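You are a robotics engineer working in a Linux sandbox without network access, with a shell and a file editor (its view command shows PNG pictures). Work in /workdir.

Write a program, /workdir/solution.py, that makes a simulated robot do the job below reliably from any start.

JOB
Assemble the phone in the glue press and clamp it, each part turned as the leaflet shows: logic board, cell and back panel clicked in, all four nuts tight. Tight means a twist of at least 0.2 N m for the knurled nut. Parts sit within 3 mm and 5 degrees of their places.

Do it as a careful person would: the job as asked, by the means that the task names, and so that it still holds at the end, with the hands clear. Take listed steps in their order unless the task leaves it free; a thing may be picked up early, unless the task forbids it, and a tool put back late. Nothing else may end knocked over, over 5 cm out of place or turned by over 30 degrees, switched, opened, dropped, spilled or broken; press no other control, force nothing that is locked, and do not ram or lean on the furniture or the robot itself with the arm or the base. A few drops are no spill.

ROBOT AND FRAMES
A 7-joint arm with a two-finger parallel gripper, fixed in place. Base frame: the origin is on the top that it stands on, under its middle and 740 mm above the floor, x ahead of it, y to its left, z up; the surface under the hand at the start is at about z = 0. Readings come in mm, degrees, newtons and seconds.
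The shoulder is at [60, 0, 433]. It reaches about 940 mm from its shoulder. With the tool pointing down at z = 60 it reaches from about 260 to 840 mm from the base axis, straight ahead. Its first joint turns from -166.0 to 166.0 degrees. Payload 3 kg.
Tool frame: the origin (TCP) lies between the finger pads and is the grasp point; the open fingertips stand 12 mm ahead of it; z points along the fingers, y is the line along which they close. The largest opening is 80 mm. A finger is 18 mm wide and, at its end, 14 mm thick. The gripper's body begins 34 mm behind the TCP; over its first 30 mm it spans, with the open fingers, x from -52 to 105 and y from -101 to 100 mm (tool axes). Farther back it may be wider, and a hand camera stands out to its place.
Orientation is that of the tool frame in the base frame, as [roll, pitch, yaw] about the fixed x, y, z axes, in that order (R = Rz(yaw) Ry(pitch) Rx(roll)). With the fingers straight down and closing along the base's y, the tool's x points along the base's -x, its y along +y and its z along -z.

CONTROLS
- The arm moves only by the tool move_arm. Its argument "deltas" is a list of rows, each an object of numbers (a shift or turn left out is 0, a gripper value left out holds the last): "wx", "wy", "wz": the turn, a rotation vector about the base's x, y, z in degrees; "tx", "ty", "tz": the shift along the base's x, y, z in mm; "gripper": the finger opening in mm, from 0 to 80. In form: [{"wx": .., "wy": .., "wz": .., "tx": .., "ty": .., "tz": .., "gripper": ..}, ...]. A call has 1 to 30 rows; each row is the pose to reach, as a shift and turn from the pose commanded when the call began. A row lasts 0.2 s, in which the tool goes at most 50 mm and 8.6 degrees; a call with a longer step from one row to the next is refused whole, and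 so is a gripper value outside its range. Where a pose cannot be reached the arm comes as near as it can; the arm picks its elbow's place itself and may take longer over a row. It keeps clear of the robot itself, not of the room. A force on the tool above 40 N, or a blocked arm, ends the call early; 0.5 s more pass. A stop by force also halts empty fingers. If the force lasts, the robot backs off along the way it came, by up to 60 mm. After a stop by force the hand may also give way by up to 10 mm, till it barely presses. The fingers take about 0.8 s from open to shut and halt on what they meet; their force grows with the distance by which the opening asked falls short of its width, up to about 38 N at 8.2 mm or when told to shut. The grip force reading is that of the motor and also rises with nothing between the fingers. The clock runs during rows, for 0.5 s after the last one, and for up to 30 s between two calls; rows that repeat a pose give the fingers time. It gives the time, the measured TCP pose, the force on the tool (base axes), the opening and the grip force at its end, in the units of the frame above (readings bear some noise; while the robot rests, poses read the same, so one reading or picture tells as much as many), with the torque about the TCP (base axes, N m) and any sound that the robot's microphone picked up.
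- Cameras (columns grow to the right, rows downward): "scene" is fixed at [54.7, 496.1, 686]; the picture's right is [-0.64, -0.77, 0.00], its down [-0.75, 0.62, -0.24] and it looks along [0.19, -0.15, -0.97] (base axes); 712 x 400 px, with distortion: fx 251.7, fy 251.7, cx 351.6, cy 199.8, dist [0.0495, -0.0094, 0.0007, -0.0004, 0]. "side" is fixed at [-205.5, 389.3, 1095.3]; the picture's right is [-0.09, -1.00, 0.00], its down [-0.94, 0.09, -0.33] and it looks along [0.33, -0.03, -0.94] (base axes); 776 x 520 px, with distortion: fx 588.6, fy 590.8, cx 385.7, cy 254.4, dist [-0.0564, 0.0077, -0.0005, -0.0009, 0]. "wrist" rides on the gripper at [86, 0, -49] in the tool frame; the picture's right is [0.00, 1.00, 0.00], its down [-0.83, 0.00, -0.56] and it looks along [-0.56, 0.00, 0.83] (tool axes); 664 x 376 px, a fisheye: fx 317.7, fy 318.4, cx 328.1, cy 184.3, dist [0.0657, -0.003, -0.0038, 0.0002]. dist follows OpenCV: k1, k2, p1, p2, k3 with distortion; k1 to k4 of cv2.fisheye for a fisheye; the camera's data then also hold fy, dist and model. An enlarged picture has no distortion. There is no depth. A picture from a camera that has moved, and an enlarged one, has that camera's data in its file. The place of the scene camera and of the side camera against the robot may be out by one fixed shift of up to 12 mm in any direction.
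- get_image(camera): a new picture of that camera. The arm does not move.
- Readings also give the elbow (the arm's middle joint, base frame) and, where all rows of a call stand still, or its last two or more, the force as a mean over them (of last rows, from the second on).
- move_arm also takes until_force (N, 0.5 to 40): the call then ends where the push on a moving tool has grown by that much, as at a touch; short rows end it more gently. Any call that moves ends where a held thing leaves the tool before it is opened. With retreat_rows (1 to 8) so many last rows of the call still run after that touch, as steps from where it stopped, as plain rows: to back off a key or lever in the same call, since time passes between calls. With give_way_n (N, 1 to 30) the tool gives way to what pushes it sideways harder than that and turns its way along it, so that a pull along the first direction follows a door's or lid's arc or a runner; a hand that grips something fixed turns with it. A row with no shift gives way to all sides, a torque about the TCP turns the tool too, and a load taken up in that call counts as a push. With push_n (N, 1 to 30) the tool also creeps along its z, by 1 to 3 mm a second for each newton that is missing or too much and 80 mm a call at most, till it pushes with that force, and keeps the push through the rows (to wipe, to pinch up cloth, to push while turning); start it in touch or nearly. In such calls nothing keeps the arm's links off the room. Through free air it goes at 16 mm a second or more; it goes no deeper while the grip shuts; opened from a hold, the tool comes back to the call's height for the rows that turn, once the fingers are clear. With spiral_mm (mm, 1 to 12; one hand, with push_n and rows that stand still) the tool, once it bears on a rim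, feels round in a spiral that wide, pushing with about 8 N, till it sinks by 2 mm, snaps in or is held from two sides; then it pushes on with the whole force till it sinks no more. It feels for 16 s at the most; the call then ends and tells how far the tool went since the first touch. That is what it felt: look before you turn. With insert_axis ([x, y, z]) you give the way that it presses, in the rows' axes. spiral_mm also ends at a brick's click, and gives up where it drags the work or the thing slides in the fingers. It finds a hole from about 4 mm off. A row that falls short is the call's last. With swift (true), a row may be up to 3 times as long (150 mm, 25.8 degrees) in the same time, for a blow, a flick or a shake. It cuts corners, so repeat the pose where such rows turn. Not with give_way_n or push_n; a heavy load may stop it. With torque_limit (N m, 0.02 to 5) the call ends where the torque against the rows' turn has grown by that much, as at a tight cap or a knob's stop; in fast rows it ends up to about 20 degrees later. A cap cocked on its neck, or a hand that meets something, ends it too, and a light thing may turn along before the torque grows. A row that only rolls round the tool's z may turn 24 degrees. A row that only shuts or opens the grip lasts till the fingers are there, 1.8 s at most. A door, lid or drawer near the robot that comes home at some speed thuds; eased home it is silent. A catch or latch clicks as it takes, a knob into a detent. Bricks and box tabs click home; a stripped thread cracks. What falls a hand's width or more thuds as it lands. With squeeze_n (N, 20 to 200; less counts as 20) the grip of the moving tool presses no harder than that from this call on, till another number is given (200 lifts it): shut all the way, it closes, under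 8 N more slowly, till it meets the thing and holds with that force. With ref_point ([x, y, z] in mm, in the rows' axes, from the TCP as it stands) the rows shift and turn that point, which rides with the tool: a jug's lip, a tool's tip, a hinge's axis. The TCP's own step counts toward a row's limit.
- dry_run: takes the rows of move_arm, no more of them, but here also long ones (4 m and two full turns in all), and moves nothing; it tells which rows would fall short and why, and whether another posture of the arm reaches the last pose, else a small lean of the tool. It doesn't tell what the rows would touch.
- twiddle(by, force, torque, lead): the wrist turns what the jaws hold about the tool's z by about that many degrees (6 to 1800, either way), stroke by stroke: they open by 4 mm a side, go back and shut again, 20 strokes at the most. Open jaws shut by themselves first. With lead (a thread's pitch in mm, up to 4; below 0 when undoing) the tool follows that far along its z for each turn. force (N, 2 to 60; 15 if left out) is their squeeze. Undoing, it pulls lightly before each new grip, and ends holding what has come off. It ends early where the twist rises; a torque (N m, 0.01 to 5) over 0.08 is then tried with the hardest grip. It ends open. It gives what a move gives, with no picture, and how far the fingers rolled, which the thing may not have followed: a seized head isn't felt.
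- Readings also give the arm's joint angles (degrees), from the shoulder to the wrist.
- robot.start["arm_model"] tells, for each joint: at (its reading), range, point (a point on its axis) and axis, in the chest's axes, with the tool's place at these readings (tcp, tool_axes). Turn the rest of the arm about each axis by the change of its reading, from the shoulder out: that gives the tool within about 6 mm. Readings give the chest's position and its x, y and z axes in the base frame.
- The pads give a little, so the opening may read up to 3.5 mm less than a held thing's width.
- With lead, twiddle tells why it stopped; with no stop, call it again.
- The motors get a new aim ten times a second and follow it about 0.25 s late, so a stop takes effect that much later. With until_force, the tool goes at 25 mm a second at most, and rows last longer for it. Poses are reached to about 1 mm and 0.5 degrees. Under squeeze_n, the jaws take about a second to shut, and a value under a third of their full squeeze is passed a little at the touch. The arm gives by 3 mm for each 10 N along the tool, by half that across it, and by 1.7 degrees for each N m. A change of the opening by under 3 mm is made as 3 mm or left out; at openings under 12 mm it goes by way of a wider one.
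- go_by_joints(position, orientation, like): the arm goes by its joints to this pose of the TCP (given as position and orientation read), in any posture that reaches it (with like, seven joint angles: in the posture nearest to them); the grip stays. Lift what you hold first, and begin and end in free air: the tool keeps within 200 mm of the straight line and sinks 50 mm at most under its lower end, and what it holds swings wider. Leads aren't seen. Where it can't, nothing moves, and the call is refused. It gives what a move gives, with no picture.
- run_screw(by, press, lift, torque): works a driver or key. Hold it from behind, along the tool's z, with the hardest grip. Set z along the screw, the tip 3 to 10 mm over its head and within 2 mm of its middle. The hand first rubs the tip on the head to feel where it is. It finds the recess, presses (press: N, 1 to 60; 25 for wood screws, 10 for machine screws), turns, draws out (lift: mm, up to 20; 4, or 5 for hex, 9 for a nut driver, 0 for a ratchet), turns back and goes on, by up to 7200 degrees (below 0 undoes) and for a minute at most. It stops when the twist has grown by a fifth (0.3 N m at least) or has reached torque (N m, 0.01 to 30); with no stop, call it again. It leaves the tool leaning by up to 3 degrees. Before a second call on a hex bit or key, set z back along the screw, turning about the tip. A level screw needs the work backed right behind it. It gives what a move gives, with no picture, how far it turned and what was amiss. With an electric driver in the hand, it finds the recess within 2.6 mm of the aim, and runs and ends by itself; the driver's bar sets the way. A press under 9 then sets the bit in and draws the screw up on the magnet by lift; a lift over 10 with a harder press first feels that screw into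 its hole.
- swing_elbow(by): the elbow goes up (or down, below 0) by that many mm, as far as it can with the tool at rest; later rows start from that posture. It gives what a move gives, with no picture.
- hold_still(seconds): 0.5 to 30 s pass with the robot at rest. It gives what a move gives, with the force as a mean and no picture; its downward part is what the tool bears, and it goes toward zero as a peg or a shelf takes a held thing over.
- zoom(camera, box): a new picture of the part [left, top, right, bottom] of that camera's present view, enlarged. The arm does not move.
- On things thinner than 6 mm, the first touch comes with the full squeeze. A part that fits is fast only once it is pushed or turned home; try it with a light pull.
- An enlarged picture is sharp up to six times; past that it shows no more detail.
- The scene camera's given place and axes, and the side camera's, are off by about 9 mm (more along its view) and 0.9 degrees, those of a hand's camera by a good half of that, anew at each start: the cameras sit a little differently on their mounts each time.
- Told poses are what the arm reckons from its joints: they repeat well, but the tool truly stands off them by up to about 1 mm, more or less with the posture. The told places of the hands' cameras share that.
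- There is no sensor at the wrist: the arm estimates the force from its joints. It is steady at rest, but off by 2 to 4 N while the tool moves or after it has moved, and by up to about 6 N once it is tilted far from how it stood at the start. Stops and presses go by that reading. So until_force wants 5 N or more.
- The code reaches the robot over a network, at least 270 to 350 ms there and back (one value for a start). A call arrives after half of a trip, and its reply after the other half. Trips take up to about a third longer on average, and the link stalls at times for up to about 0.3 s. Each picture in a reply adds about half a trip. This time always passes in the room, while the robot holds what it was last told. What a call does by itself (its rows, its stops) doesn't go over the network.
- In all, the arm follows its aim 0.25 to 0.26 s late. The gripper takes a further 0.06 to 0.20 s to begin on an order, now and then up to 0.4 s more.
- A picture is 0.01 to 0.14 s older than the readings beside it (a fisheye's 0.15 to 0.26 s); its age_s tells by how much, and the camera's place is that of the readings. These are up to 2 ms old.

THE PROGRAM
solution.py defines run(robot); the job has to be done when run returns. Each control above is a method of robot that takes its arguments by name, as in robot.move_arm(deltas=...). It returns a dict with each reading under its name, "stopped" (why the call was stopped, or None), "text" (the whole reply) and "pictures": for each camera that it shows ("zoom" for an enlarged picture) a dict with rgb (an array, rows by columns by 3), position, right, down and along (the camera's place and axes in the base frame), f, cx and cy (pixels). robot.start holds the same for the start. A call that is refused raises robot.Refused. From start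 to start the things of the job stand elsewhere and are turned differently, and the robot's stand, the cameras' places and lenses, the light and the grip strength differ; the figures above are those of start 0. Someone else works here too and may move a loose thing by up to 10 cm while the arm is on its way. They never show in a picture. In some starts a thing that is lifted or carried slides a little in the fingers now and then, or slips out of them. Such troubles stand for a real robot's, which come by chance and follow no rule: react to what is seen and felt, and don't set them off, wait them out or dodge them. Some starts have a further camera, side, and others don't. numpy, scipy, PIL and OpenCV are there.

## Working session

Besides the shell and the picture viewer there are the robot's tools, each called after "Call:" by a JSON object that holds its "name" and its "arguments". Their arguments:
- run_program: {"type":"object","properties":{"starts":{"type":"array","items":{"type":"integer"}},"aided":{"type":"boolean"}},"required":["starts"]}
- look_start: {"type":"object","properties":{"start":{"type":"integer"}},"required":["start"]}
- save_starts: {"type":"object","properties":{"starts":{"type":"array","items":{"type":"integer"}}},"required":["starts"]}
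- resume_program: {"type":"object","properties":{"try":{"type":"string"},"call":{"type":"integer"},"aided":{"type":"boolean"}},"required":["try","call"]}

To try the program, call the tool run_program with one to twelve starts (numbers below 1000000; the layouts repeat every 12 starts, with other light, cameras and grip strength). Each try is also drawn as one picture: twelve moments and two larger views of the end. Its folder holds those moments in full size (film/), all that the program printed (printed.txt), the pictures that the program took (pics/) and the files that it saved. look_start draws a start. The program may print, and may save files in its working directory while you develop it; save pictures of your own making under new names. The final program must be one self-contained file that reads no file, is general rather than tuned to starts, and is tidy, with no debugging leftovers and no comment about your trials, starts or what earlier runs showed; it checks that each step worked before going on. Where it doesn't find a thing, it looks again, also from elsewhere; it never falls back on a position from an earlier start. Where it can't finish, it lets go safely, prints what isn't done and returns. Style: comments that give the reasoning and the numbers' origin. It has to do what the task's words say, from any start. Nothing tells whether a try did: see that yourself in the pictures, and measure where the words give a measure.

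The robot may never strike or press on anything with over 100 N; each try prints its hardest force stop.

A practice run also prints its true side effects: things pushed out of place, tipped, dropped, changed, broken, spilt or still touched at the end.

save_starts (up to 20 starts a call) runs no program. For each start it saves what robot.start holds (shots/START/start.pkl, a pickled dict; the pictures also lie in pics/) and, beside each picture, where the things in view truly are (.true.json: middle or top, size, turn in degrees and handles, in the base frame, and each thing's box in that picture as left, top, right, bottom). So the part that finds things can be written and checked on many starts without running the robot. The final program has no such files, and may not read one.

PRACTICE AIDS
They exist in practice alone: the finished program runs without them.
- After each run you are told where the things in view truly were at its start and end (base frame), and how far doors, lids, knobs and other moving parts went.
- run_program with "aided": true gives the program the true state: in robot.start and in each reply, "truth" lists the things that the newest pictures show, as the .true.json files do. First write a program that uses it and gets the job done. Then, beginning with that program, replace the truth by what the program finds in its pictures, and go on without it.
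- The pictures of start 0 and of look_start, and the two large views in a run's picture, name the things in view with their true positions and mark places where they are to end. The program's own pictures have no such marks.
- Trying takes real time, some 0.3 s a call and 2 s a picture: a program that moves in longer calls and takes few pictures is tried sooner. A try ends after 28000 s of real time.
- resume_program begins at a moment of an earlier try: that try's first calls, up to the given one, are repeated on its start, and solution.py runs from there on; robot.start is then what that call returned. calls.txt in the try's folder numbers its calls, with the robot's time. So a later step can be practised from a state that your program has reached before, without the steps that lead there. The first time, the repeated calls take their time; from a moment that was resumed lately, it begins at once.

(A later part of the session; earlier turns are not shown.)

```bash
cd /workdir; cat src/i_plan.py src/d_things.py
```

```text
# ----------------------------------------------------------------------------
# Choosing how to hold a thing, so that the hand has room both where it lies and where it goes.
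# ----------------------------------------------------------------------------

# Far things are reached only with the fingers leaning out, things beside the robot's mount with them
# leaning in. Leaning the other way, past 35 degrees, would put the camera on the table; past 57, the back.
PITCHES = (0, 8, -8, 16, -16, 24, -24, 30, -30, 35, -35, 41, 46, 50, 54, 57)
OPEN_TO_TAKE, OPEN_TO_LEAVE = 7.0, 3.5      # beyond the thing's width; the jaws make no step under 3 mm
CARRY = STUD_TOP + 8                        # the height of a load's underside on its way
MOST_DROP = 15.0                            # from the guides' tops to the chassis's floor, and a little

# A pose to work at: its posture, the shift that takes the hand clear, and how far a load has to fall from it.
Way = namedtuple("Way", "cost tool joints back drop")
NO_WAY = Way(np.inf, None, None, None, 0)


def fingers_at(point, yaw, pitch):
    """The tool pose whose fingertips reach down to the point. Leaning fingers work with their lower corner."""
    side, corner = np.copysign(1, pitch), np.interp(abs(pitch), (0, 24, 48, 72), (-9, -3, 0.5, 3.5))
    return pose(*point, yaw) @ hand((side * corner, 0, 0), 0, pitch) @ twist((9 * side, 0, -TIP))


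def lean_cost(tools):
    lean = np.degrees(np.arccos(np.clip(-tools[..., 2, 2], -1, 1)))
    return lean / 25 + (lean / 35) ** 2


def turns_of(kind):
    """A round thing may be taken, and put down, at any turn."""
    return np.array([pose(yaw=yaw) for yaw in ((0,) if kind.period else range(0, 360, 10))])


def spans_of(kind, place):
    """Where the fingers can span a thing that lies so.

    Each span is a frame in the top face with y across the thing, the length and the width there, the bites and a cost.
    """
    faces = [(0, 0, 0), (180, 0, 0), (0, 90, 0)] + [(0, -90, 0), (90, 0, 0), (-90, 0, 0)] * bool(kind.period)
    for turn in faces:
        face = twist(kind.middle, turn)
        if (place @ turns_of(kind) @ face)[:, 2, 2].max() > 0.5:
            size = np.abs(kind.size @ face[:3, :3])
            bites = (min(size[2] - 0.3, size[2] / 2 + 4),) if any(turn) else kind.bites
            for yaw in (0, 90, 180, 270) if kind.period else (0, 180) if turn[1] else (0,):
                length, width = size[1::-1] if yaw % 180 else size[:2]
                yield face @ pose(0, 0, size[2] / 2, yaw), length * bool(kind.period or turn[1]), width, bites, 0
    for yaw, x, y, width in kind.chips if place[2, 2] > 0.5 else ():
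        yield from ((pose(x, y, kind.top, yaw + turn), 0, width, (kind.top - 2.4,), 4) for turn in (0, 180))


def grips_of(kind, place, pitches=PITCHES):
    """Tool poses in the thing's frame, the widths that they span, and costs for being off its middle or shallow."""
    found = []
    for frame, length, width, bites, cost in spans_of(kind, place):
        step = 3 if length < 40 else 6
        steps = int(max(0, length / 2 - 3) / step)
        for off in np.arange(-steps, steps + 1) * step if width + OPEN_TO_TAKE < 80 else ():
            for pitch in pitches:
                for rank, bite in enumerate(bites):
                    tool = frame @ fingers_at((off, 0, -bite), 0, pitch) @ twist((0, -jaw_middle(width), 0))
                    found.append((tool, round(width, 2), cost + 4 * abs(off) / (length or 1) + 1.6 * rank ** 3))
    return [np.array(column) for column in zip(*found)]


def tipped_by(kind, places):
    """The angles between these poses and the right way up."""
    return np.degrees(np.arccos(np.clip((places[..., 2, :3] @ kind.ups.T).max(-1), -1, 1)))


def least_tip(kind, grips):
    """How near to the right way up a hand at the table's level can bring a thing that it holds so."""
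    hands = np.array([hand((0, 0, 0), 0, pitch, roll) for pitch in range(-38, 59, 4) for roll in (-20, 0, 20)])
    return tipped_by(kind, hands[:, None] @ np.linalg.inv(grips)).min(0)


class Planner:
    def __init__(self, room):
        self.room, self.chain = room, room.chain
        self.dice = np.random.default_rng(0)
        self.failed = []        # tool poses that did not work: the next try should be a different one

    def postures(self, tools, weight=1.0):
        """Postures for an array of tool poses, and their costs: endless where the arm does not reach."""
        joints, costs = np.zeros(tools.shape[:-2] + (7,)), np.full(tools.shape[:-2], np.inf)
        sane = (tools[..., 2, 2] < 0.1) & (np.abs(tools[..., 2, 1]) < 0.7)      # else the palm is under the table
        if sane.any():
            joints[sane], there = self.chain.solve(tools[sane])
            costs[sane] = np.where(there, self.chain.strain(joints[sane]), np.inf)
        for tool in self.failed:
            costs += 4 * np.exp(-(((tools - tool)[..., :3, :] / (0.4, 0.4, 0.4, 25)) ** 2).sum((-2, -1)))
        return joints, costs + weight * lean_cost(tools)

    @staticmethod
    def cheapest(judge, tools, joints, costs):
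        """The best of the ways that `judge` makes of the poses; it can only add to their costs."""
        best = NO_WAY
        for k in np.argsort(costs):
            if costs[k] >= best.cost:
                break
            best = min(best, judge(costs[k], tools[k], joints[k]), key=lambda way: way.cost)
        return best

    def way(self, cost, obstacles, tool, joints, gap, back, drop=0):
        """The way to a pose, if the hand can go straight back from it by that shift.

        Near its own mount the robot keeps a clearance that is only roughly known, so being there costs.
        """
        tools = [shifted(tool, back * share) for share in (0, 0.3, 0.6, 1)]
        postures, there = self.chain.solve(tools, joints)
        if not (there.all() and np.abs(postures - joints).max() < 40
                and all(self.room.is_free(obstacles, t, gap, q, 0.5) for t, q in zip(tools[1:], postures[1:]))):
            return NO_WAY
        slack = min(min(self.room.slacks(self.room.stand, t, gap, q, most=8)) for t, q in zip(tools, postures))
        return Way(cost + (8 - slack) / 3, tool, joints, back, drop)

    def taker(self, thing, width):
        """A judge of poses to take the thing from."""
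        # The trays' outlines are not known. The hand keeps above their level if it can, else above the thing's own.
        low, gap = max(0, thing.kind.lowest(thing.place)), width + OPEN_TO_TAKE
        floors = [TRAY_TOP] * bool(2 * thing.middle[2] - low > TRAY_TOP + 2) + [low] * bool(low < TRAY_TOP - 1)
        rooms = [self.room.obstacles(floor=floor) for floor in floors or [low]]

        def judge(cost, tool, joints):
            raised = shifted(tool, UP * thing.stray)        # the fingertips may touch what a stray thing lies on
            for k, obstacles in enumerate(rooms):
                if self.room.is_free(obstacles, raised, gap, joints, 1):
                    cost += 2 * k + (3 - min(self.room.slacks(obstacles, raised, gap, joints, most=3))) / 2
                    backs = [way * max(40, (CARRY - thing.place[2, 3]) / max(way[2], 0.6)) for way in (UP, -tool[:3, 2])]
                    best = self.way(cost, obstacles, tool, joints, gap, backs[0])
                    return best if best.cost < cost + 0.1 else min(
                        best, self.way(cost + 0.1, obstacles, tool, joints, gap, backs[1]), key=lambda way: way.cost)
            return NO_WAY
        return judge

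    def putter(self, thing, height, width):
        """A judge of poses to put the thing down from. Where the fingers have no room, they let go higher up."""
        obstacles, gap = self.room.obstacles(thing, 0), width + OPEN_TO_LEAVE + 1.5

        def judge(cost, tool, joints):
            def free(drop):
                return self.room.is_free(obstacles, shifted(tool, UP * drop), gap, joints, 0.7)

            low, drop = 0.0, 0.0 if free(0) else MOST_DROP
            if drop and not free(drop):
                return NO_WAY
            while drop - low > 0.3:
                low, drop = (low, (low + drop) / 2) if free((low + drop) / 2) else ((low + drop) / 2, drop)
            back = UP * max(25, CARRY - height - drop)
            return self.way(cost + 0.4 * drop, obstacles, shifted(tool, UP * drop), joints, gap, back, drop)
        return judge

    def poses_to_put(self, kind, place, grips):
        """For each grip, all the tool poses that have the thing at the place."""
        ends = [twist(kind.middle, (90 - 90 * up[2], 0, 0)) @ twist(-kind.middle) for up in kind.ups]
        tools = np.concatenate([place @ turns_of(kind) @ end @ grips[:, None] for end in ends], 1)
        return (tools, *self.postures(tools, 2))

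    def way_to_take(self, thing, place=None):
        """The best way to take the thing, with the cost of then putting it at the place, and the width held.

        Without a place, it is to be held so that it can be put down the right way up, or as nearly so as can be.
        """
        kind = thing.kind
        grips, widths, costs = grips_of(kind, thing.place)
        takes = thing.place @ turns_of(kind) @ grips[:, None]
        takes = (takes, *self.postures(takes))
        if place is None:
            costs = costs + least_tip(kind, grips) / 4
        least = costs + takes[2].min(1)
        if place is not None:
            puts = self.poses_to_put(kind, place, grips)
            least += puts[2].min(1)
            putters = {width: self.putter(thing, place[2, 3], width) for width in set(widths)}
        takers = {width: self.taker(thing, width) for width in set(widths)}
        best = NO_WAY, 0
        for k in np.argsort(least):
            if least[k] >= best[0].cost:
                break
            way = self.cheapest(takers[widths[k]], *(part[k] for part in takes))
            cost = costs[k] + way.cost
            if place is not None and cost < best[0].cost:
                cost += self.cheapest(putters[widths[k]], *(part[k] for part in puts)).cost
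            if cost < best[0].cost:
                best = way._replace(cost=cost), widths[k]
        return best

    def way_to_put(self, thing, hold, width, place):
        """The best way to put the thing, as it is held, at the place."""
        puts = self.poses_to_put(thing.kind, place, inv(hold)[None])
        return self.cheapest(self.putter(thing, place[2, 3], width), *(part[0] for part in puts))

    def way_to_tip(self, thing, hold, width, spot):
        """The best way to set a thing that is held the wrong way up on the spot, so that it falls over toward the right."""
        kind = thing.kind
        tools = [hand(spot, yaw, pitch, roll) for yaw in range(0, 360, 30) for pitch in range(-44, 90, 4)
                 for roll in (0, -12, 12, -24, 24, -36, 36)]
        tools = np.array([shifted(tool, np.r_[(spot - apply(tool @ hold, kind.middle))[:2], -kind.lowest(tool @ hold)])
                          for tool in tools])
        joints, costs = self.postures(tools, 0)
        costs += tipped_by(kind, tools @ hold) / 2 + 4 * np.abs(tools[:, 2, 1])
        return self.cheapest(self.putter(thing, 0, width), tools, joints, costs)

    def way_to_touch(self, spot, without, leeway, drag=np.zeros(3)):
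        """The best way to set the shut fingertips on a spot, or within the leeway of it along its x and y."""
        obstacles, point = self.room.obstacles(without, 0), spot[:3, 3]
        tools = np.array([hand(point, yaw_of(spot) + turn, pitch) @ twist((9 * np.sign(pitch), 0, -TIP))
                          for turn in range(0, 360, 30) for pitch in PITCHES[:11]])
        joints, costs = self.postures(tools, 4)
        shifts = np.dstack(np.meshgrid(*(np.linspace(-x, x, 5) for x in leeway), [0])).reshape(-1, 3)
        shifts = apply(pose(yaw=yaw_of(spot)), np.unique(shifts, axis=0))
        shares = np.linspace(0, 1, int(norm(drag) / 8) + 2)

        def judge(cost, tool, joints):
            free = all(self.room.is_free(obstacles, shifted(tool, drag * share), 0, joints, 1.5) for share in shares)
            return self.way(cost, obstacles, tool, joints, 0, UP * max(20, CARRY - point[2])) if free else NO_WAY

        return self.cheapest(judge, [shifted(tool, shift) for tool in tools for shift in shifts],
                             np.repeat(joints, len(shifts), 0),
                             (costs[:, None] + np.linalg.norm(shifts, axis=1) / 4).ravel())

    def drags(self, thing):
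        """Shifts, the best first, that bring a hemmed-in or leaning thing to lie flat with room for the fingers."""
        kind, others = thing.kind, self.room.screen(thing)
        flat = kind.levelled(thing.place)
        low, downhill = kind.lowest(thing.place), np.cross(turn_between(flat, thing.place), UP)
        # Its outline is taken 1 mm small, for it may touch what hems it in.
        outline = apply(flat, (kind.skin - kind.middle) * (1 - 2 / kind.size) + kind.middle)
        grips, widths, costs = grips_of(kind, flat, (0,))
        found = []
        for bearing in range(0, 360, 20):
            way, level, luck = pose(yaw=bearing)[:3, 0], 2 * kind.lowest(flat) - low, 1.5 * self.dice.random()
            for length in np.arange(2, 2 * kind.radius + 40, 2):
                heights = np.maximum(others.heights(outline + way * length), min(low, TRAY_TOP))
                if heights.max() > level + 1:
                    break
                level = heights.max()
                if length < 12 or length % 6 == 0:
                    place = shifted(flat, way * length + UP * (level + 1 - kind.lowest(flat)))
                    room = max(self.room.finger_slack(others, tool, width + OPEN_TO_TAKE, 4) - cost / 4
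                               for grip, width, cost in zip(grips, widths, costs) if cost % 4 == 0
                               for tool in (place @ turns_of(kind)[::3] @ grip) if abs(tool[2, 1]) < 0.3)
                    # What it leans on or lies against may be a rail or a tray's edge, which are not known.
                    away = min(1, length / (1.5 * kind.radius)) * (1.5 + 2 * unit(downhill) @ way * (norm(downhill) > 4))
                    steady = (heights > level - 1).mean()
                    found.append((room + away + 3 * steady + luck - length / 60, way * length))
        return [shift for _, shift in sorted(found, key=lambda f: -f[0])]

    def way_to_turn(self, nut):
        """The best stroke for turning a nut clockwise: the way to its start, and the poses along it."""
        obstacles, gap = self.room.obstacles(), NUT.size[0] + OPEN_TO_TAKE
        # At this height the pads have the nut's rim all the way down the thread.
        point, best = nut.place[:3, 3] + UP, (NO_WAY, [])
        for pitch in PITCHES[:11]:
            tools = np.array([fingers_at(point, -7.5 * k, pitch) for k in range(48)])
            tools = tools @ twist((0, -jaw_middle(NUT.size[0]), 0))
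            joints, costs = self.postures(tools, 2)
            if costs.min() + 2 > best[0].cost:
                continue
            costs += [0 if np.isfinite(cost) and self.room.is_free(obstacles, tool, gap, q, 2) else np.inf
                      for tool, q, cost in zip(tools, joints, costs)]
            for first in range(48):
                for steps in (22, 16, 12, 8, 5):        # under half a turn: a row's turn counts from the call's start
                    run = (first + np.arange(steps + 1)) % 48
                    cost = costs[run].mean() + 44 / steps
                    if cost < best[0].cost and np.abs(np.diff(joints[run], axis=0)).max() < 15:
                        way = self.way(cost, obstacles, tools[first], joints[first], gap, 30 * UP)
                        best = (way, tools[run]) if way.cost < best[0].cost else best
        return best
# ----------------------------------------------------------------------------
# The things. Their sizes are measured from close pictures. Each has its origin in
# the middle of its underside, and its axes are those of the press once it is built
# in: x along the phone, away from the arrow.
# ----------------------------------------------------------------------------

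CORNERS = [(-1, 1), (1, -1), (-1, -1), (1, 1)]      # crosswise, the order in which one tightens a clamp
STUDS = [(38 * i, 47 * j) for i, j in CORNERS]
BASE_TOP, PAD_TOP, GUIDE_TOP, STUD_TOP = 12.0, 15.0, 30.4, 58.6
FLOOR, RIM = PAD_TOP + 3.0, PAD_TOP + 8.0           # of the chassis in the press
TRAY_TOP, RAIL_TOP = 8.0, 16.0                      # the parts are laid out on rails, on two trays


def block(sx, sy, height, r=0.0):
    return Shape().prism(rect(sx, sy, r=r), 0, height)


def press_shape():
    s = Shape().prism(rect(189.4, 129.4), 0, BASE_TOP, "top").prism(rect(124, 58), BASE_TOP, PAD_TOP, "top")
    s.line([(-72.5, -12.4), (-72.5, 12.4), (-89.8, 0)], BASE_TOP)
    bevel = GUIDE_TOP - 1.6                         # the guides lead in by 1.5 mm
    for i in (1, -1):
        s.prism(rect(3.7, 69.2, i * 65.8), BASE_TOP, GUIDE_TOP, "top")
        s.prism(rect(5.2, 69.2, i * 65), BASE_TOP, bevel, "")
        s.line([(i * 62.4, -29.4), (i * 62.4, 29.4)], bevel, False)
    for i, j in CORNERS:
        s.prism(rect(12.1, 3.7, i * 56.35, j * 32.75), BASE_TOP, GUIDE_TOP, "")
        s.line(np.array([(62.4, 34.6), (50.3, 34.6), (50.3, 30.9), (62.4, 30.9)]) * (i, j), GUIDE_TOP, False)
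        s.prism(rect(12.1, 5.2, i * 56.35, j * 32), BASE_TOP, bevel, "")
        s.line([(i * 62.4, j * 29.4), (i * 50.3, j * 29.4)], bevel, False)
        s.line(circle(7.6, 86 * i, 56 * j, 12), BASE_TOP + 1.5)
    for x, y in STUDS:
        s.prism(circle(6, x, y, 12), BASE_TOP, 35.7, "").prism(circle(6, x, y, 12), 35.7, STUD_TOP - 1, "side foot")
        s.line(circle(4, x, y, 12), STUD_TOP)
    return s


def chassis_shape():
    s = Shape().prism(rect(124, 58, r=4), 0, 3, "foot").line(rect(124, 58, r=4), 8).line(rect(120, 54), 8)
    for i in (1, -1):
        s.prism(rect(2, 54, i * 61), 3, 8, "").prism(rect(120, 2, 0, i * 28), 3, 8, "")
    for rib in (rect(1.5, 54, -25.25), rect(1.5, 54, 40.85), rect(34, 1.5, -43, 12.25),
                rect(18.4, 1.5, 50.8, -5.25), rect(1.5, 14, -45.3, 20)):
        s.prism(rib, 3, 5.3, "top")
    return s.line(rect(56.5, 12.2, 8), 3)


def board_shape(sx, sy, hole, chips):
    s = block(sx, sy, 2.1)
    for outline, top in chips:
        s.prism(outline, 2.1, top)
    for i, j in CORNERS:
        s.line(circle(3.5, hole[0] * i, hole[1] * j, 12), 2.1)
    return s


def ring_shape(wide, flat, bore, z0, z1):
    """A ring with chamfered rims, by the diameters of its wall, its flat ends and its bore. The bore starts at 0."""
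    chamfer = min(1, (wide - flat) / 2)
    s = Shape().prism(circle(wide), z0 + chamfer, z1 - chamfer, "top side foot chamfered")
    return s.line(circle(flat), z1).line(circle(bore), z1).line(circle(flat), z0, facing=-1).line(circle(bore), 0, facing=-1)


class Kind:
    """What is known of a kind of thing.

    paint: patches (outline, colour) of its top, the most telling one first.
    under: the colour of its other faces.
    period: the turn after which it looks the same again; 0 for a round thing.
    bites: how far below its top the fingertips may take it, the best first. A board is taken under its chips.
    ups: the directions in it that may point up once it is built in.
    chips: where else it can be taken, each as the fingers' yaw, x, y and the width between them.
    """

    def __init__(self, name, shape, paint, under, period, bites=(), count=1, ups=(UP,), chips=()):
        self.name, self.shape, self.paint, self.under = name, shape, paint, under
        self.period, self.bites, self.count, self.ups, self.chips = period, bites, count, np.array(ups), chips
        corners = np.array(shape.edges)[:, :6].reshape(-1, 3)
        self.size = np.r_[2 * corners[:, :2].max(0), corners[:, 2].max()]
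        self.radius = np.hypot(*corners[:, :2].T).max()
        self.top = self.size[2]
        self.middle = UP * self.top / 2
        outline = rect(*self.size[:2]) if period else circle(self.size[0], n=12)
        self.solid = shape if chips else Shape().prism(outline, 0, self.top)        # what the fingers keep clear of
        self.skin = skin(self.size * (-0.5, -0.5, 0), self.size * (0.5, 0.5, 1), 5)

    def turned(self, place, turn):
        """The pose after a turn, given in base axes, about the thing's middle."""
        middle = apply(place, self.middle)
        return twist(middle, turn) @ twist(-middle) @ place

    def levelled(self, place):
        """The nearest pose that has a face of its box down."""
        up = place[2, :3]
        face = np.eye(3)[np.abs(up).argmax()] * np.sign(up)
        if not self.period and abs(up[2]) < 0.5 ** 0.5:
            face = unit(up * (1, 1, 0))
        axis = np.cross(place[:3, :3] @ face, UP)
        return self.turned(place, unit(axis) * np.degrees(np.arcsin(norm(axis))))

    def lowest(self, place):
        if self.period:
            return apply(place, self.skin)[:, 2].min()
        return place[2, 3] + min(0, self.top * place[2, 2]) - self.radius * norm(place[2, :2])


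# Colours as the wrist camera shows them in plain light. Grey stands for any shade of it.
GREY, SILVER, BLUE, GREEN, TEAL = (128, 128, 128), (170, 170, 170), (55, 85, 135), (60, 105, 75), (58, 150, 143)
RED, ORANGE, YELLOW, BEIGE = (170, 62, 56), (215, 135, 70), (160, 130, 60), (170, 163, 137)

PRESS = Kind("press", press_shape(),
             [(rect(110, 44), BLUE), (rect(5, 8, -77), YELLOW), (rect(12, 90, 81), GREY)], GREY, 360)
PRESS.top = PAD_TOP - 1         # it is known by its base and pad, not by its studs
CHASSIS = Kind("chassis", chassis_shape(),
               [(rect(50, 8, 8), ORANGE), (rect(50, 12, 8, 17), GREY), (rect(50, 12, 8, -17), GREY)], GREY, 360, (5, 3))
CHASSIS.solid = CHASSIS.shape   # the fingers may reach into it
CAMERA = Kind("camera", block(12.8, 12.8, 3.7).prism(circle(10), 3.7, 4.9).line(circle(5.4), 4.9),
              [(rect(1.5, 1.5, 4.9 * i, 4.9 * j), YELLOW) for i, j in CORNERS] + [(rect(6, 6), GREY)],
              YELLOW, 90, (3.5, 2.5))
BUZZER = Kind("buzzer", block(17.2, 12.8, 4.4).line(rect(10, 8), 4.5), [(rect(15, 11), SILVER)], SILVER, 180, (2.8, 1.8))
SPEAKER = Kind("speaker", block(17.1, 19.8, 4.6).line(rect(10.4, 14.2, r=5.15), 4.6),
               [(rect(1.5, 17, 7 * i), RED) for i in (1, -1)] + [(rect(6, 8), GREY)], RED, 180, (3, 2))
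PORT = Kind("port board",
            board_shape(17.1, 30.3, (6.1, 12.4), [(rect(8, 10, -3, 7), 4.2), (rect(7, 8, 3.5, -10), 3.8)]),
            [(rect(5, 14, 5, 3), BLUE), (rect(5, 10, -4.5, -5), BLUE), (rect(5, 7, -3, 7), GREY),
             (rect(4, 5, 3.5, -10), GREY)], BLUE, 360, (4.1, 3.6), chips=[(90, -3, 7, 8), (0, 0.5, -1, 26)])
LOGIC = Kind("logic board",
             board_shape(32.8, 37.3, (14, 16), [(rect(15.2, 24, -7.2, -4), 4), (rect(8.6, 20, 9.6, 6), 4.35)]),
             [(rect(12, 6, -4, 14), GREEN), (rect(8, 8, 7, -11), GREEN), (rect(12, 20, -7.2, -4), GREY),
              (rect(5, 16, 9.6, 6), ORANGE)], GREEN, 360, (4.2, 3.7), chips=[(90, -0.45, 2, 28.7), (0, -7.2, -4, 24)])
CELL = Kind("cell", block(63.4, 52.8, 4.5).line([(-25.4, -26.4), (-25.4, 26.4)], 4.5, False),
            [(rect(3, 46, -28.5), YELLOW), (rect(50, 46, 3), GREY)], GREY, 360, (2.8, 1.8))
PANEL = Kind("back panel", block(124, 58, 1.5, 4).line(circle(13, -53.3, 20), 1.5).line(circle(9.5, -53.3, 20), 1.5),
             [(rect(86, 50), TEAL), (rect(5, 5, 53.3, -20), TEAL), (rect(5, 5, -53.3, 20), GREY)],
             TEAL, 360, (3.5, 2, 0.9))
PLATE = Kind("pressure plate", Shape().prism(rect(123, 57, r=4), 0, 3, "foot").prism(rect(123, 57, r=4), 3, 10),
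             [(rect(112, 48), BEIGE)], GREY, 180, (7, 4))
SLEEVE = Kind("sleeve", ring_shape(15, 14, 7.2, 0, 23), [(rect(9, 9), GREY)], GREY, 0, (10, 6), 4, (UP, -UP))
BAR = Kind("bar", block(20, 118, 10, 3).line(circle(7.2, 0, 47), 10).line(circle(7.2, 0, -47), 10)
           .line(circle(7.2, 0, 47), 0, facing=-1).line(circle(7.2, 0, -47), 0, facing=-1),
           [(rect(14, 80), RED)], RED, 180, (6.5, 4), 2, (UP, -UP))
NUT = Kind("nut", ring_shape(25.5, 22.9, 6.5, 5, 13).prism(circle(14), 0, 5, "side foot"),
           [(rect(4, 12, 7 * i), YELLOW) for i in (1, -1)], YELLOW, 0, (4.2, 3), 4)
# The most telling looks first: a plain grey thing is easily seen in a detail of another.
KINDS = [PANEL, CHASSIS, PLATE, CELL, BAR, LOGIC, PORT, SPEAKER, CAMERA, NUT, SLEEVE, BUZZER]

# The leaflet's steps: each kind with its seat in the press. A nut slides on till its thread takes, 6.9 mm down.
STEPS = ([(CHASSIS, pose(0, 0, PAD_TOP)),
          (CAMERA, pose(-53, 20, FLOOR)), (BUZZER, pose(-35.25, 20, FLOOR)),
          (SPEAKER, pose(50.8, -16.5, FLOOR)), (PORT, pose(50.8, 11.25, FLOOR)),
          (LOGIC, pose(-43, -7.75, FLOOR)), (CELL, pose(7.8, 0, FLOOR)),
          (PANEL, pose(0, 0, RIM + 0.4)), (PLATE, pose(0, 0, RIM + 2))]
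         + [(SLEEVE, pose(x, y, BASE_TOP)) for x, y in STUDS]
         + [(BAR, pose(x, 0, BASE_TOP + SLEEVE.top)) for x in (-38, 38)]
         + [(NUT, pose(x, y, STUD_TOP - 6.9)) for x, y in STUDS])
LOOSE_FITS, CLICK_FITS = (CAMERA, BUZZER, SPEAKER, PORT), (LOGIC, CELL, PANEL)
```

```bash
cd /workdir; cat src/b_shape.py src/c_fit.py src/e_arm.py; cat src/a_geom.py | head -40
```

```text
# ----------------------------------------------------------------------------
# Shapes: what a thing's edges are, and which of them an eye can see.
# ----------------------------------------------------------------------------


def rect(sx, sy, x=0.0, y=0.0, r=0.0):
    """A rectangle's outline, counter-clockwise, with corners rounded by r."""
    arc = np.radians([0, 30, 60, 90] if r else [0])
    return np.array([(x + i * (sx / 2 - r) + r * np.cos(a + k * np.pi / 2),
                      y + j * (sy / 2 - r) + r * np.sin(a + k * np.pi / 2))
                     for k, (i, j) in enumerate([(1, 1), (-1, 1), (-1, -1), (1, -1)]) for a in arc])


def circle(d, x=0.0, y=0.0, n=24):
    a = np.arange(n) * 2 * np.pi / n
    r = d / 2 * (1 + (np.pi / n) ** 2 / 3)      # the polygon then has the circle's mean radius
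    return np.c_[x + r * np.cos(a), y + r * np.sin(a)]


def at_height(outline, z):
    return np.c_[outline, np.full(len(outline), float(z))]


def skin(low, high, step):
    """Points all over the faces of a box."""
    ticks = [np.linspace(a, b, int((b - a) / step) + 2) for a, b in zip(low, high)]
    points = np.stack(np.meshgrid(*ticks), -1).reshape(-1, 3)
    return points[((points == low) | (points == high)).any(1)]


class Shape:
    """Upright convex prisms, and lines drawn on their faces."""

    def __init__(self):
        self.edges = []     # start, end, the two faces' normals, 1 if seen only as an outline
        self.solids = []    # planes (normal, offset) that bound each prism
        self.corners = []   # each prism's corners
        self.boxes = np.zeros((0, 2, 3))    # their least and greatest coordinates

    def line(self, outline, z, closed=True, facing=1.0):
        p = at_height(np.asarray(outline, float), z)
        for a, b in zip(p, np.roll(p, -1, 0) if closed else p[1:]):
            self.edges.append(np.r_[a, b, UP * facing, UP * facing, 0])
        return self

    def prism(self, outline, z0, z1, show="top side foot"):
        low, high = at_height(outline, z0), at_height(outline, z1)
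        along = np.roll(low, -1, 0) - low
        out = unit(np.cross(along, UP))
        for k in range(len(low)):
            j = (k + 1) % len(low)
            if "top" in show:
                self.edges.append(np.r_[high[k], high[j], UP, out[k], "chamfered" in show])
            if "foot" in show:
                self.edges.append(np.r_[low[k], low[j], -UP, out[k], "chamfered" in show])
            if "side" in show:
                self.edges.append(np.r_[low[k], high[k], out[k - 1], out[k], len(low) > 4])
        planes = np.vstack([np.c_[out, (out * low).sum(1)], [0, 0, 1, z1], [0, 0, -1, -z0]])
        return self._solid(planes, np.vstack([low, high]))

    def _solid(self, planes, corners):
        self.solids.append(planes)
        self.corners.append(corners)
        self.boxes = np.vstack([self.boxes, [[corners.min(0), corners.max(0)]]])
        return self

    def add(self, other, place=np.eye(4), edges=True):
        """Take in another shape, either whole or only as something that hides."""
        for s, corners in zip(other.solids, other.corners):
            n = s[:, :3] @ place[:3, :3].T
            self._solid(np.c_[n, s[:, 3] + n @ place[:3, 3]], apply(place, corners))
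        if edges:
            e, turn = np.array(other.edges), place[:3, :3].T
            self.edges += list(np.c_[apply(place, e[:, :3]), apply(place, e[:, 3:6]),
                                     e[:, 6:9] @ turn, e[:, 9:12] @ turn, e[:, 12]])
        return self

    @property
    def length(self):
        e = np.array(self.edges)
        return np.linalg.norm(e[:, 3:6] - e[:, :3], axis=1).sum()

    def _near(self, points, reach):
        """The solids whose boxes come within that reach of the points' box."""
        low, high = points.min(0) - reach, points.max(0) + reach
        return [self.solids[k] for k in np.flatnonzero(((self.boxes[:, 0] < high) & (self.boxes[:, 1] > low)).all(1))]

    def distance(self, points, most=15.0):
        """How far each point lies outside the solids, up to `most` (less than the true distance near corners)."""
        least = np.full(len(points), most)
        for s in self._near(points, most):
            least = np.minimum(least, (s[:, :3] @ points.T - s[:, 3:]).max(0))
        return least

    def heights(self, points):
        """The level of the highest solid at each point's x and y, or the table's."""
        tops = np.zeros(len(points))
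        for s in self._near(points, (0, 0, 2000)):
            rise = np.where(np.abs(s[:, 2]) < 1e-9, 1e-9, s[:, 2])
            z = (s[:, 3] - points[:, :2] @ s[:, :2].T) / rise
            top = z[:, rise > 0].min(1)
            tops = np.maximum(tops, top * (top > z[:, rise < 0].max(1)))
        return tops

    def hides(self, points, eye):
        hidden = np.zeros(len(points), bool)
        for s in self._near(np.vstack([points, eye]), 0):
            # Clip each line of sight by the solid, shrunk so that an edge does not hide itself.
            depth = points @ s[:, :3].T - s[:, 3] + 0.05
            rate = (eye - points) @ s[:, :3].T
            t = -depth / np.where(np.abs(rate) < 1e-9, 1e-9, rate)
            hidden |= np.where(rate < 0, t, 0).max(1).clip(0) < np.where(rate >= 0, t, 1).min(1).clip(None, 1)
        return hidden

    def pick(self, eye, step):
        """Spots on the edges that the eye sees, as edge numbers and fractions of their lengths."""
        e = np.array(self.edges)
        to_eye = eye - (e[:, :3] + e[:, 3:6]) / 2
        first, second = (to_eye * e[:, 6:9]).sum(1) > 0, (to_eye * e[:, 9:12]).sum(1) > 0
        length = np.linalg.norm(e[:, 3:6] - e[:, :3], axis=1) * np.where(e[:, 12], first ^ second, first | second)
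        ends = np.cumsum(length)
        spots = np.arange(step / 2, ends[-1], step)
        k = np.searchsorted(ends, spots)
        part = 1 - (ends[k] - spots) / length[k]
        keep = ~self.hides(self.spots(k, part)[0], eye)
        return k[keep], part[keep]

    def spots(self, k, part):
        e = np.array(self.edges)[k]
        along = e[:, 3:6] - e[:, :3]
        return e[:, :3] + along * part[:, None], unit(along)

    def seen(self, eye, step):
        """Points and directions of the visible edges."""
        return self.spots(*self.pick(eye, step))


# ----------------------------------------------------------------------------
# Pictures, and fitting shapes to their edges.
# ----------------------------------------------------------------------------


def sample(image, uv):
    """The picture's values at any array of pixel places."""
    flat = uv.reshape(-1, 2).astype(np.float32)
    rows = -(-len(flat) // 1024) or 1           # cv2.remap takes under 32768 places a side
    grid = np.zeros((rows * 1024, 2), np.float32)
    grid[:len(flat)] = flat
    got = cv2.remap(image, grid.reshape(rows, 1024, 2), None, cv2.INTER_LINEAR, borderMode=cv2.BORDER_REPLICATE)
    return got.reshape(rows * 1024, -1)[:len(flat)].reshape(uv.shape[:-1] + image.shape[2:])


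class View:
    """A picture with its camera. `fix` corrects the camera's told place, in its own axes."""

    def __init__(self, picture, fix=np.eye(4), hand=None):
        self.rgb = np.asarray(picture["rgb"])
        self.told = np.eye(4)
        axes = np.c_[picture["right"], picture["down"], picture["along"]]
        self.told[:3, :3] = Rotation.from_matrix(axes).as_matrix()
        self.told[:3, 3] = picture["position"]
        self.camera = self.told @ fix
        self.f = np.array([picture["f"], picture.get("fy", picture["f"])])
        self.centre = np.array([picture["cx"], picture["cy"]])
        self.model, self.dist = picture.get("model"), picture.get("dist")
        self.size = np.array(self.rgb.shape[1::-1])
        self.hand = hand or Shape()         # the fingers and what they hold

    @property
    def eye(self):
        return self.camera[:3, 3]

    def project(self, points):
        c = apply(inv(self.camera), points)
        xy = c[..., :2] / np.maximum(c[..., 2:], 1e-3)
        r = np.linalg.norm(xy, axis=-1, keepdims=True) + 1e-9
        if self.model == "fisheye":
            t, k = np.arctan(r), self.dist
            xy = xy / r * t * (1 + k[0] * t ** 2 + k[1] * t ** 4 + k[2] * t ** 6 + k[3] * t ** 8)
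        elif self.model:
            k1, k2, p1, p2, k3 = self.dist
            r2, x, y = np.minimum(r, 2.2) ** 2, xy[..., :1], xy[..., 1:]    # the series folds back far out
            xy = xy * (1 + k1 * r2 + k2 * r2 ** 2 + k3 * r2 ** 3) + (r < 2.2) * np.concatenate(
                [2 * p1 * x * y + p2 * (r2 + 2 * x * x), p1 * (r2 + 2 * y * y) + 2 * p2 * x * y], -1)
        return xy * self.f + self.centre

    def inside(self, uv, margin=2):
        return ((uv >= margin) & (uv <= self.size - 1 - margin)).all(-1)

    def shows(self, points, screen=None, margin=2):
        seen = self.inside(self.project(points), margin) & ~self.hand.hides(points, self.eye)
        return seen if screen is None else seen & ~screen.hides(points, self.eye)

    def scale(self, point):
        """Pixels to a millimetre at that point."""
        return self.f[0] / norm(point - self.eye)

    def meet(self, uv, level):
        """Where the line of sight through a pixel of an undistorted picture meets a level; a flat line is cut short."""
        ray = unit(self.camera[:3, :3] @ np.r_[(uv - self.centre) / self.f, 1])
        return self.eye + ray * (self.eye[2] - level) / max(-ray[2], 0.6)

    def field(self):
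        """The middle and the width of a square on the table that takes in an undistorted picture."""
        corners = np.array([self.meet(uv, 0)[:2] for uv in rect(*self.size) + self.size / 2])
        return (corners.max(0) + corners.min(0)) / 2, np.ptp(corners, axis=0).max()

    @lru_cache(maxsize=10)
    def tones(self, blur):
        """Log colours: in them an edge is as strong in shade as in light."""
        return np.log(cv2.GaussianBlur(self.rgb.astype(np.float32), (0, 0), blur) + 40)

    def normals(self, points, directions):
        uv = self.project(points)
        along = unit(self.project(points + 0.2 * directions) - uv)
        return uv, np.stack([-along[..., 1], along[..., 0]], -1)

    def find_edges(self, points, directions, reach):
        """For each edge point, the likeliest edge within `reach` pixels across it: place, normal, weight."""
        uv, n = self.normals(points, directions)
        blur = 0.8 if reach < 5 else 1.4
        steps = np.arange(-np.ceil(reach) - 1, np.ceil(reach) + 1.1, 0.5)
        side = np.stack([n[:, 1], -n[:, 0]], -1)
        lanes = sum(sample(self.tones(blur), (uv + k * side)[:, None] + steps[:, None] * n[:, None])
                    for k in (-1.5, 0, 1.5)) / 3
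        slope = np.linalg.norm(lanes[:, 2:] - lanes[:, :-2], axis=2) * blur
        left, mid, right = slope[:, :-2], slope[:, 1:-1], slope[:, 2:]
        # Of the clear peaks, prefer the near one: a thin part shows two edges side by side.
        worth = mid / (mid + 0.03) * ((mid >= left) & (mid > right)) / (1 + (steps[2:-2] / reach) ** 2 * 1.5)
        rows, k = np.arange(len(uv)), worth.argmax(1)
        a, b, c = left[rows, k], mid[rows, k], right[rows, k]
        offset = steps[2:-2][k] + 0.25 * (a - c) / np.minimum(a - 2 * b + c, -1e-9)
        weight = (b / (b + 0.03)) ** 2 * (worth[rows, k] > 0) * self.inside(uv, reach + 2)
        return uv + n * np.where(weight > 0, offset, 0)[:, None], n, weight
def descend(shape, guess, views, spread, reaches, screen, start):
    """From `start`, find the edges within each reach in turn, and move the shape onto them by least squares."""
    # Each picture's told place is steady to about 0.1 mm, so the views may shift against each other by that.
    prior = np.r_[spread[:3], np.radians(spread[3:]), np.full(3 * len(views), 0.12)]
    x = np.r_[apply(inv(guess), start[:3, 3]), np.radians(turn_between(np.eye(4), inv(guess) @ start)),
              np.zeros(3 * len(views))]
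    own = x[6:].reshape(-1, 3)
    place, support = start, 0.0
    for reach in reaches:
        found = []
        for view, off in zip(views, own):
            scale = view.scale(place[:3, 3])
            points, along = shape.seen(apply(inv(place), view.eye), max(shape.length / 900, 3 / scale))
            keep = view.shows(apply(place, points), screen, 6)
            points, along, pixels = points[keep], along[keep] @ place[:3, :3].T, max(2.5, reach * scale)
            found.append((points, pixels) + view.find_edges(apply(place, points) + off, along, pixels))
        if sum(len(f[0]) for f in found) < 12:
            return place, 0.0
        for _ in range(3):
            normal, pull, hits = np.diag(prior ** -2.0), -x / prior ** 2, []
            for k, (view, (points, pixels, uv, n, weight)) in enumerate(zip(views, found)):
                p = apply(place, points) + own[k]
                seen = view.project(p)
                miss = ((uv - seen) * n).sum(1)
                g = np.stack([((view.project(p + 0.01 * e) - seen) * n).sum(1) / 0.01 for e in np.eye(3)], 1)
                rows = np.zeros((len(p), len(x)))
                rows[:, :6] = np.c_[g @ guess[:3, :3], np.cross(p - place[:3, 3], g) @ guess[:3, :3]]
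                rows[:, 6 + 3 * k:9 + 3 * k] = g
                # An edge is found to 0.4 px and known to 0.05 mm; neighbours err alike, so 40 count at most.
                noise = 0.4 ** 2 + (0.05 * view.scale(place[:3, 3])) ** 2
                w = weight / (1 + (4 * miss / pixels) ** 2) / noise / max(1, len(p) / 40)
                normal += rows.T @ (rows * w[:, None])
                pull += rows.T @ (w * miss)
                hits.append(np.minimum(1, 2 * weight) * (miss ** 2 < 6 * noise))
            x += np.linalg.solve(normal, pull)
            place = guess @ twist(x[:3], np.degrees(x[3:6]))
            support = float(np.concatenate(hits).mean())
    return place, support


def fit(shape, guess, views, spread, screen=None, enough=0.8, tries=8):
    """The pose at which the shape's edges lie on those in the pictures, and the share of them that do.

    spread: how far off the guess may be, as standard deviations along and about its own axes.
    screen: a shape, in the base frame, that hides parts of this one; each view brings its own fingers.
    Edges that run side by side can trap the fit, so it starts anew nearby till the share is enough.
    """
    spread, dice = np.array(spread, float), np.random.default_rng(0)
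    reaches = [r for r in (6, 4, 3, 2) if r <= 1.5 * spread[:3].max()] + [1.5, 1, 0.6, 0.4]
    best = descend(shape, guess, views, spread, reaches, screen, guess)
    for k in range(tries - 1):
        if best[1] >= enough:
            break
        # By turns: anywhere about the best pose, or nearer or farther along the line of sight.
        jolt = dice.normal(size=6) * spread * 0.6
        if k % 2 == 0:
            sight = unit(apply(inv(best[0]), views[0].eye))
            jolt = np.r_[sight / norm(sight / spread[:3]) * (0.8 if k % 4 else -0.8), 0, 0, 0]
        start = (best[0] if k < 4 else guess) @ twist(jolt[:3], jolt[3:])
        best = max(best, descend(shape, guess, views, spread, reaches[len(reaches) > 5:], screen, start),
                   key=lambda found: found[1])
    return best


def calibrate(views, places):
    """The camera's error on its mount, and the press's pose, from where the press seemed to be in each view."""
    corners = at_height(rect(150, 100), 20)
    seen = [apply(inv(view.camera) @ place, corners) for view, place in zip(views, places)]
    first = pose(*places[0][:2, 3], 0, yaw_of(places[0]))

    def misses(x):
        press = apply(first @ twist(x[6:9], x[9:]), corners)
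        apart = [apply(view.told @ twist(x[:3], x[3:6]), s) - press for view, s in zip(views, seen)]
        # The mount is off by some 5 mm and 0.5 degrees, and the press stands level on the table.
        return np.r_[np.ravel(apart) / 0.5, x / (5, 5, 5, 0.5, 0.5, 0.5, 50, 50, 0.5, 0.1, 0.1, 10)]

    best = least_squares(misses, np.zeros(12), loss="soft_l1")
    return twist(best.x[:3], best.x[3:6]), first @ twist(best.x[6:9], best.x[9:]), np.abs(best.fun[:-12]).max() * 0.5
# ----------------------------------------------------------------------------
# The arm: its geometry, and the calls that move it.
# ----------------------------------------------------------------------------

TIP = 12.0      # the fingertips stand this far ahead of the TCP
MOUNT = np.array([[0, -0.8269, -0.5624, 86], [1, 0, 0, 0], [0, -0.5624, 0.8269, -48.6], [0, 0, 0, 1]])


def hand(at, yaw, pitch=0.0, roll=0.0):
    """A tool pose with the fingers down and the camera's side toward yaw; pitch swings the fingers that way."""
    return pose(*at, yaw) @ np.diag([1.0, -1, -1, 1]) @ twist(turn=(0, pitch, 0)) @ twist(turn=(roll, 0, 0))


def jaw_middle(gap):
    """The jaws' middle wanders along the tool's y as they open, as pictures of the fingers show."""
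    return -0.018 * gap


def between(a, b, share):
    m = twist(turn=turn_between(a, b) * share) @ a
    m[:3, 3] = a[:3, 3] + (b[:3, 3] - a[:3, 3]) * share
    return m


def finger_screen(gap):
    """The fingers in the tool frame, a little oversize, as something that hides."""
    s = Shape()
    for i in (1, -1):
        for thick, z0, z1 in ((15.5, -7, 12.5), (27, -34, -7)):
            s.prism(rect(19.5, thick + 1, 0, jaw_middle(gap) + i * (gap / 2 + thick / 2 - 0.5)), z0, z1, "")
    return s


class Trouble(Exception):
    """A step did not work."""


class Arm:
    def __init__(self, robot):
        self.robot = robot
        self.fix = np.eye(4)            # of the wrist camera on its mount
        self.lens = View(robot.start["pictures"]["wrist"])
        self.snaps = 0                  # clicks heard so far
        self.note(robot.start)
        self.aim = self.tcp             # the pose last commanded: rows count from it

    def note(self, reply):
        self.reply = reply
        self.tcp = np.eye(4)
        self.tcp[:3, :3] = Rotation.from_euler("xyz", reply["orientation"], degrees=True).as_matrix()
        self.tcp[:3, 3] = reply["position"]
        self.joints = np.array(reply["joint angles"], float)
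        self.gap = reply["finger_gap"]
        self.snaps += any(line.startswith("heard") and "snap" in line for line in reply["text"].splitlines())
        if "left the tool" in (reply.get("stopped") or ""):
            self.aim = self.tcp
            raise Trouble("it has slipped out of the fingers")
        return reply

    def rows(self, poses):
        return [dict(zip(("tx", "ty", "tz", "wx", "wy", "wz"),
                         np.r_[p[:3, 3] - self.aim[:3, 3], turn_between(self.aim, p)].tolist())) for p in poses]

    def move(self, *goals, step=45.0, turn=8.0, gap=None, rest=1, **options):
        """Go through the poses in straight lines, so many mm and degrees a row. True if the arm got to the last."""
        path = [self.aim]
        for goal in goals:
            last = path[-1]
            n = int(max(norm(goal[:3, 3] - last[:3, 3]) / step, norm(turn_between(last, goal)) / turn)) + 1
            path += [between(last, goal, (k + 1) / n) for k in range(n)]
        path = path[1:] + [path[-1]] * rest
        while path:
            part, path = path[:30], path[30:]
            rows = [row if gap is None else dict(row, gripper=float(gap)) for row in self.rows(part)]
            reply = self.note(self.robot.move_arm(deltas=rows, **options))
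            if reply["stopped"] or "out of reach" in reply["text"]:
                self.aim = self.tcp
                return False
            self.aim = part[-1]
        return True

    def grip(self, gap):
        return self.move(self.aim, gap=gap)

    def feel(self, goal, step, force=7.0):
        """Go toward the goal; True if something is touched first. The force is noisy, so a touch has to repeat."""
        last = None
        for _ in range(6):
            if self.move(goal, step=step, until_force=force):
                return False
            if last is not None and norm(self.tcp[:3, 3] - last) < 0.7:
                break
            last, step = self.tcp[:3, 3], min(step, 1.5)
        return True

    def settle(self, goal, back, within):
        """Come to the goal more exactly than one move does; True if something is touched first.

        The joints stick, so each new try, aimed off by what the last one missed, starts from 3 mm back.
        """
        aim = goal
        for tries in range(5):
            if tries:
                self.move(shifted(aim, 3 * unit(back)), rest=0)
            if self.feel(aim, 2):
                return True
            miss = self.tcp[:3, 3] - goal[:3, 3]
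            if norm(miss) < within:
                break
            aim = shifted(aim, -0.8 * miss)
        return False

    def go_by_joints(self, goal, like):
        try:
            self.note(self.robot.go_by_joints(
                position=goal[:3, 3].tolist(), like=np.asarray(like, float).tolist(),
                orientation=Rotation.from_matrix(goal[:3, :3]).as_euler("xyz", degrees=True).tolist()))
        except self.robot.Refused:
            return False
        there = not self.reply["stopped"] and norm(self.tcp[:3, 3] - goal[:3, 3]) < 3
        self.aim = goal if there else self.tcp
        return there

    def look(self, point, field):
        """An enlarged picture from the wrist camera that takes in `field` mm round the point."""
        self.lens.camera = self.tcp @ MOUNT @ self.fix
        half = np.clip(field / 2 * self.lens.scale(point), self.lens.size[0] / 12, 200)    # sharp up to six times
        middle = np.clip(self.lens.project(np.asarray(point, float)), (half, 20), self.lens.size - (half, 20))
        box = np.r_[middle - (half, 20), middle + (half, 20)]
        picture = self.robot.zoom(camera="wrist", box=[int(b) for b in box])["pictures"]["zoom"]
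        return View(picture, self.fix, Shape().add(finger_screen(self.gap), self.tcp, False))
from collections import namedtuple
from functools import lru_cache

import cv2
import numpy as np
from scipy import fft
from scipy.optimize import least_squares
from scipy.sparse.csgraph import dijkstra
from scipy.spatial.transform import Rotation

# ----------------------------------------------------------------------------
# Poses are 4 x 4 matrices; lengths are in mm and angles in degrees.
# ----------------------------------------------------------------------------

UP = np.array([0.0, 0.0, 1.0])


def pose(x=0.0, y=0.0, z=0.0, yaw=0.0):
    c, s = np.cos(np.radians(yaw)), np.sin(np.radians(yaw))
    return np.array([[c, -s, 0, x], [s, c, 0, y], [0, 0, 1, z], [0, 0, 0, 1.0]])


def twist(shift=(0, 0, 0), turn=(0, 0, 0)):
    """The pose made of a shift and a rotation vector."""
    m = np.eye(4)
    m[:3, :3] = cv2.Rodrigues(np.radians(np.asarray(turn, float)))[0]
    m[:3, 3] = shift
    return m


def inv(m):
    out = np.eye(4)
    out[:3, :3] = m[:3, :3].T
    out[:3, 3] = -m[:3, :3].T @ m[:3, 3]
    return out


def apply(m, points):
    return np.asarray(points, float) @ m[:3, :3].T + m[:3, 3]
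```

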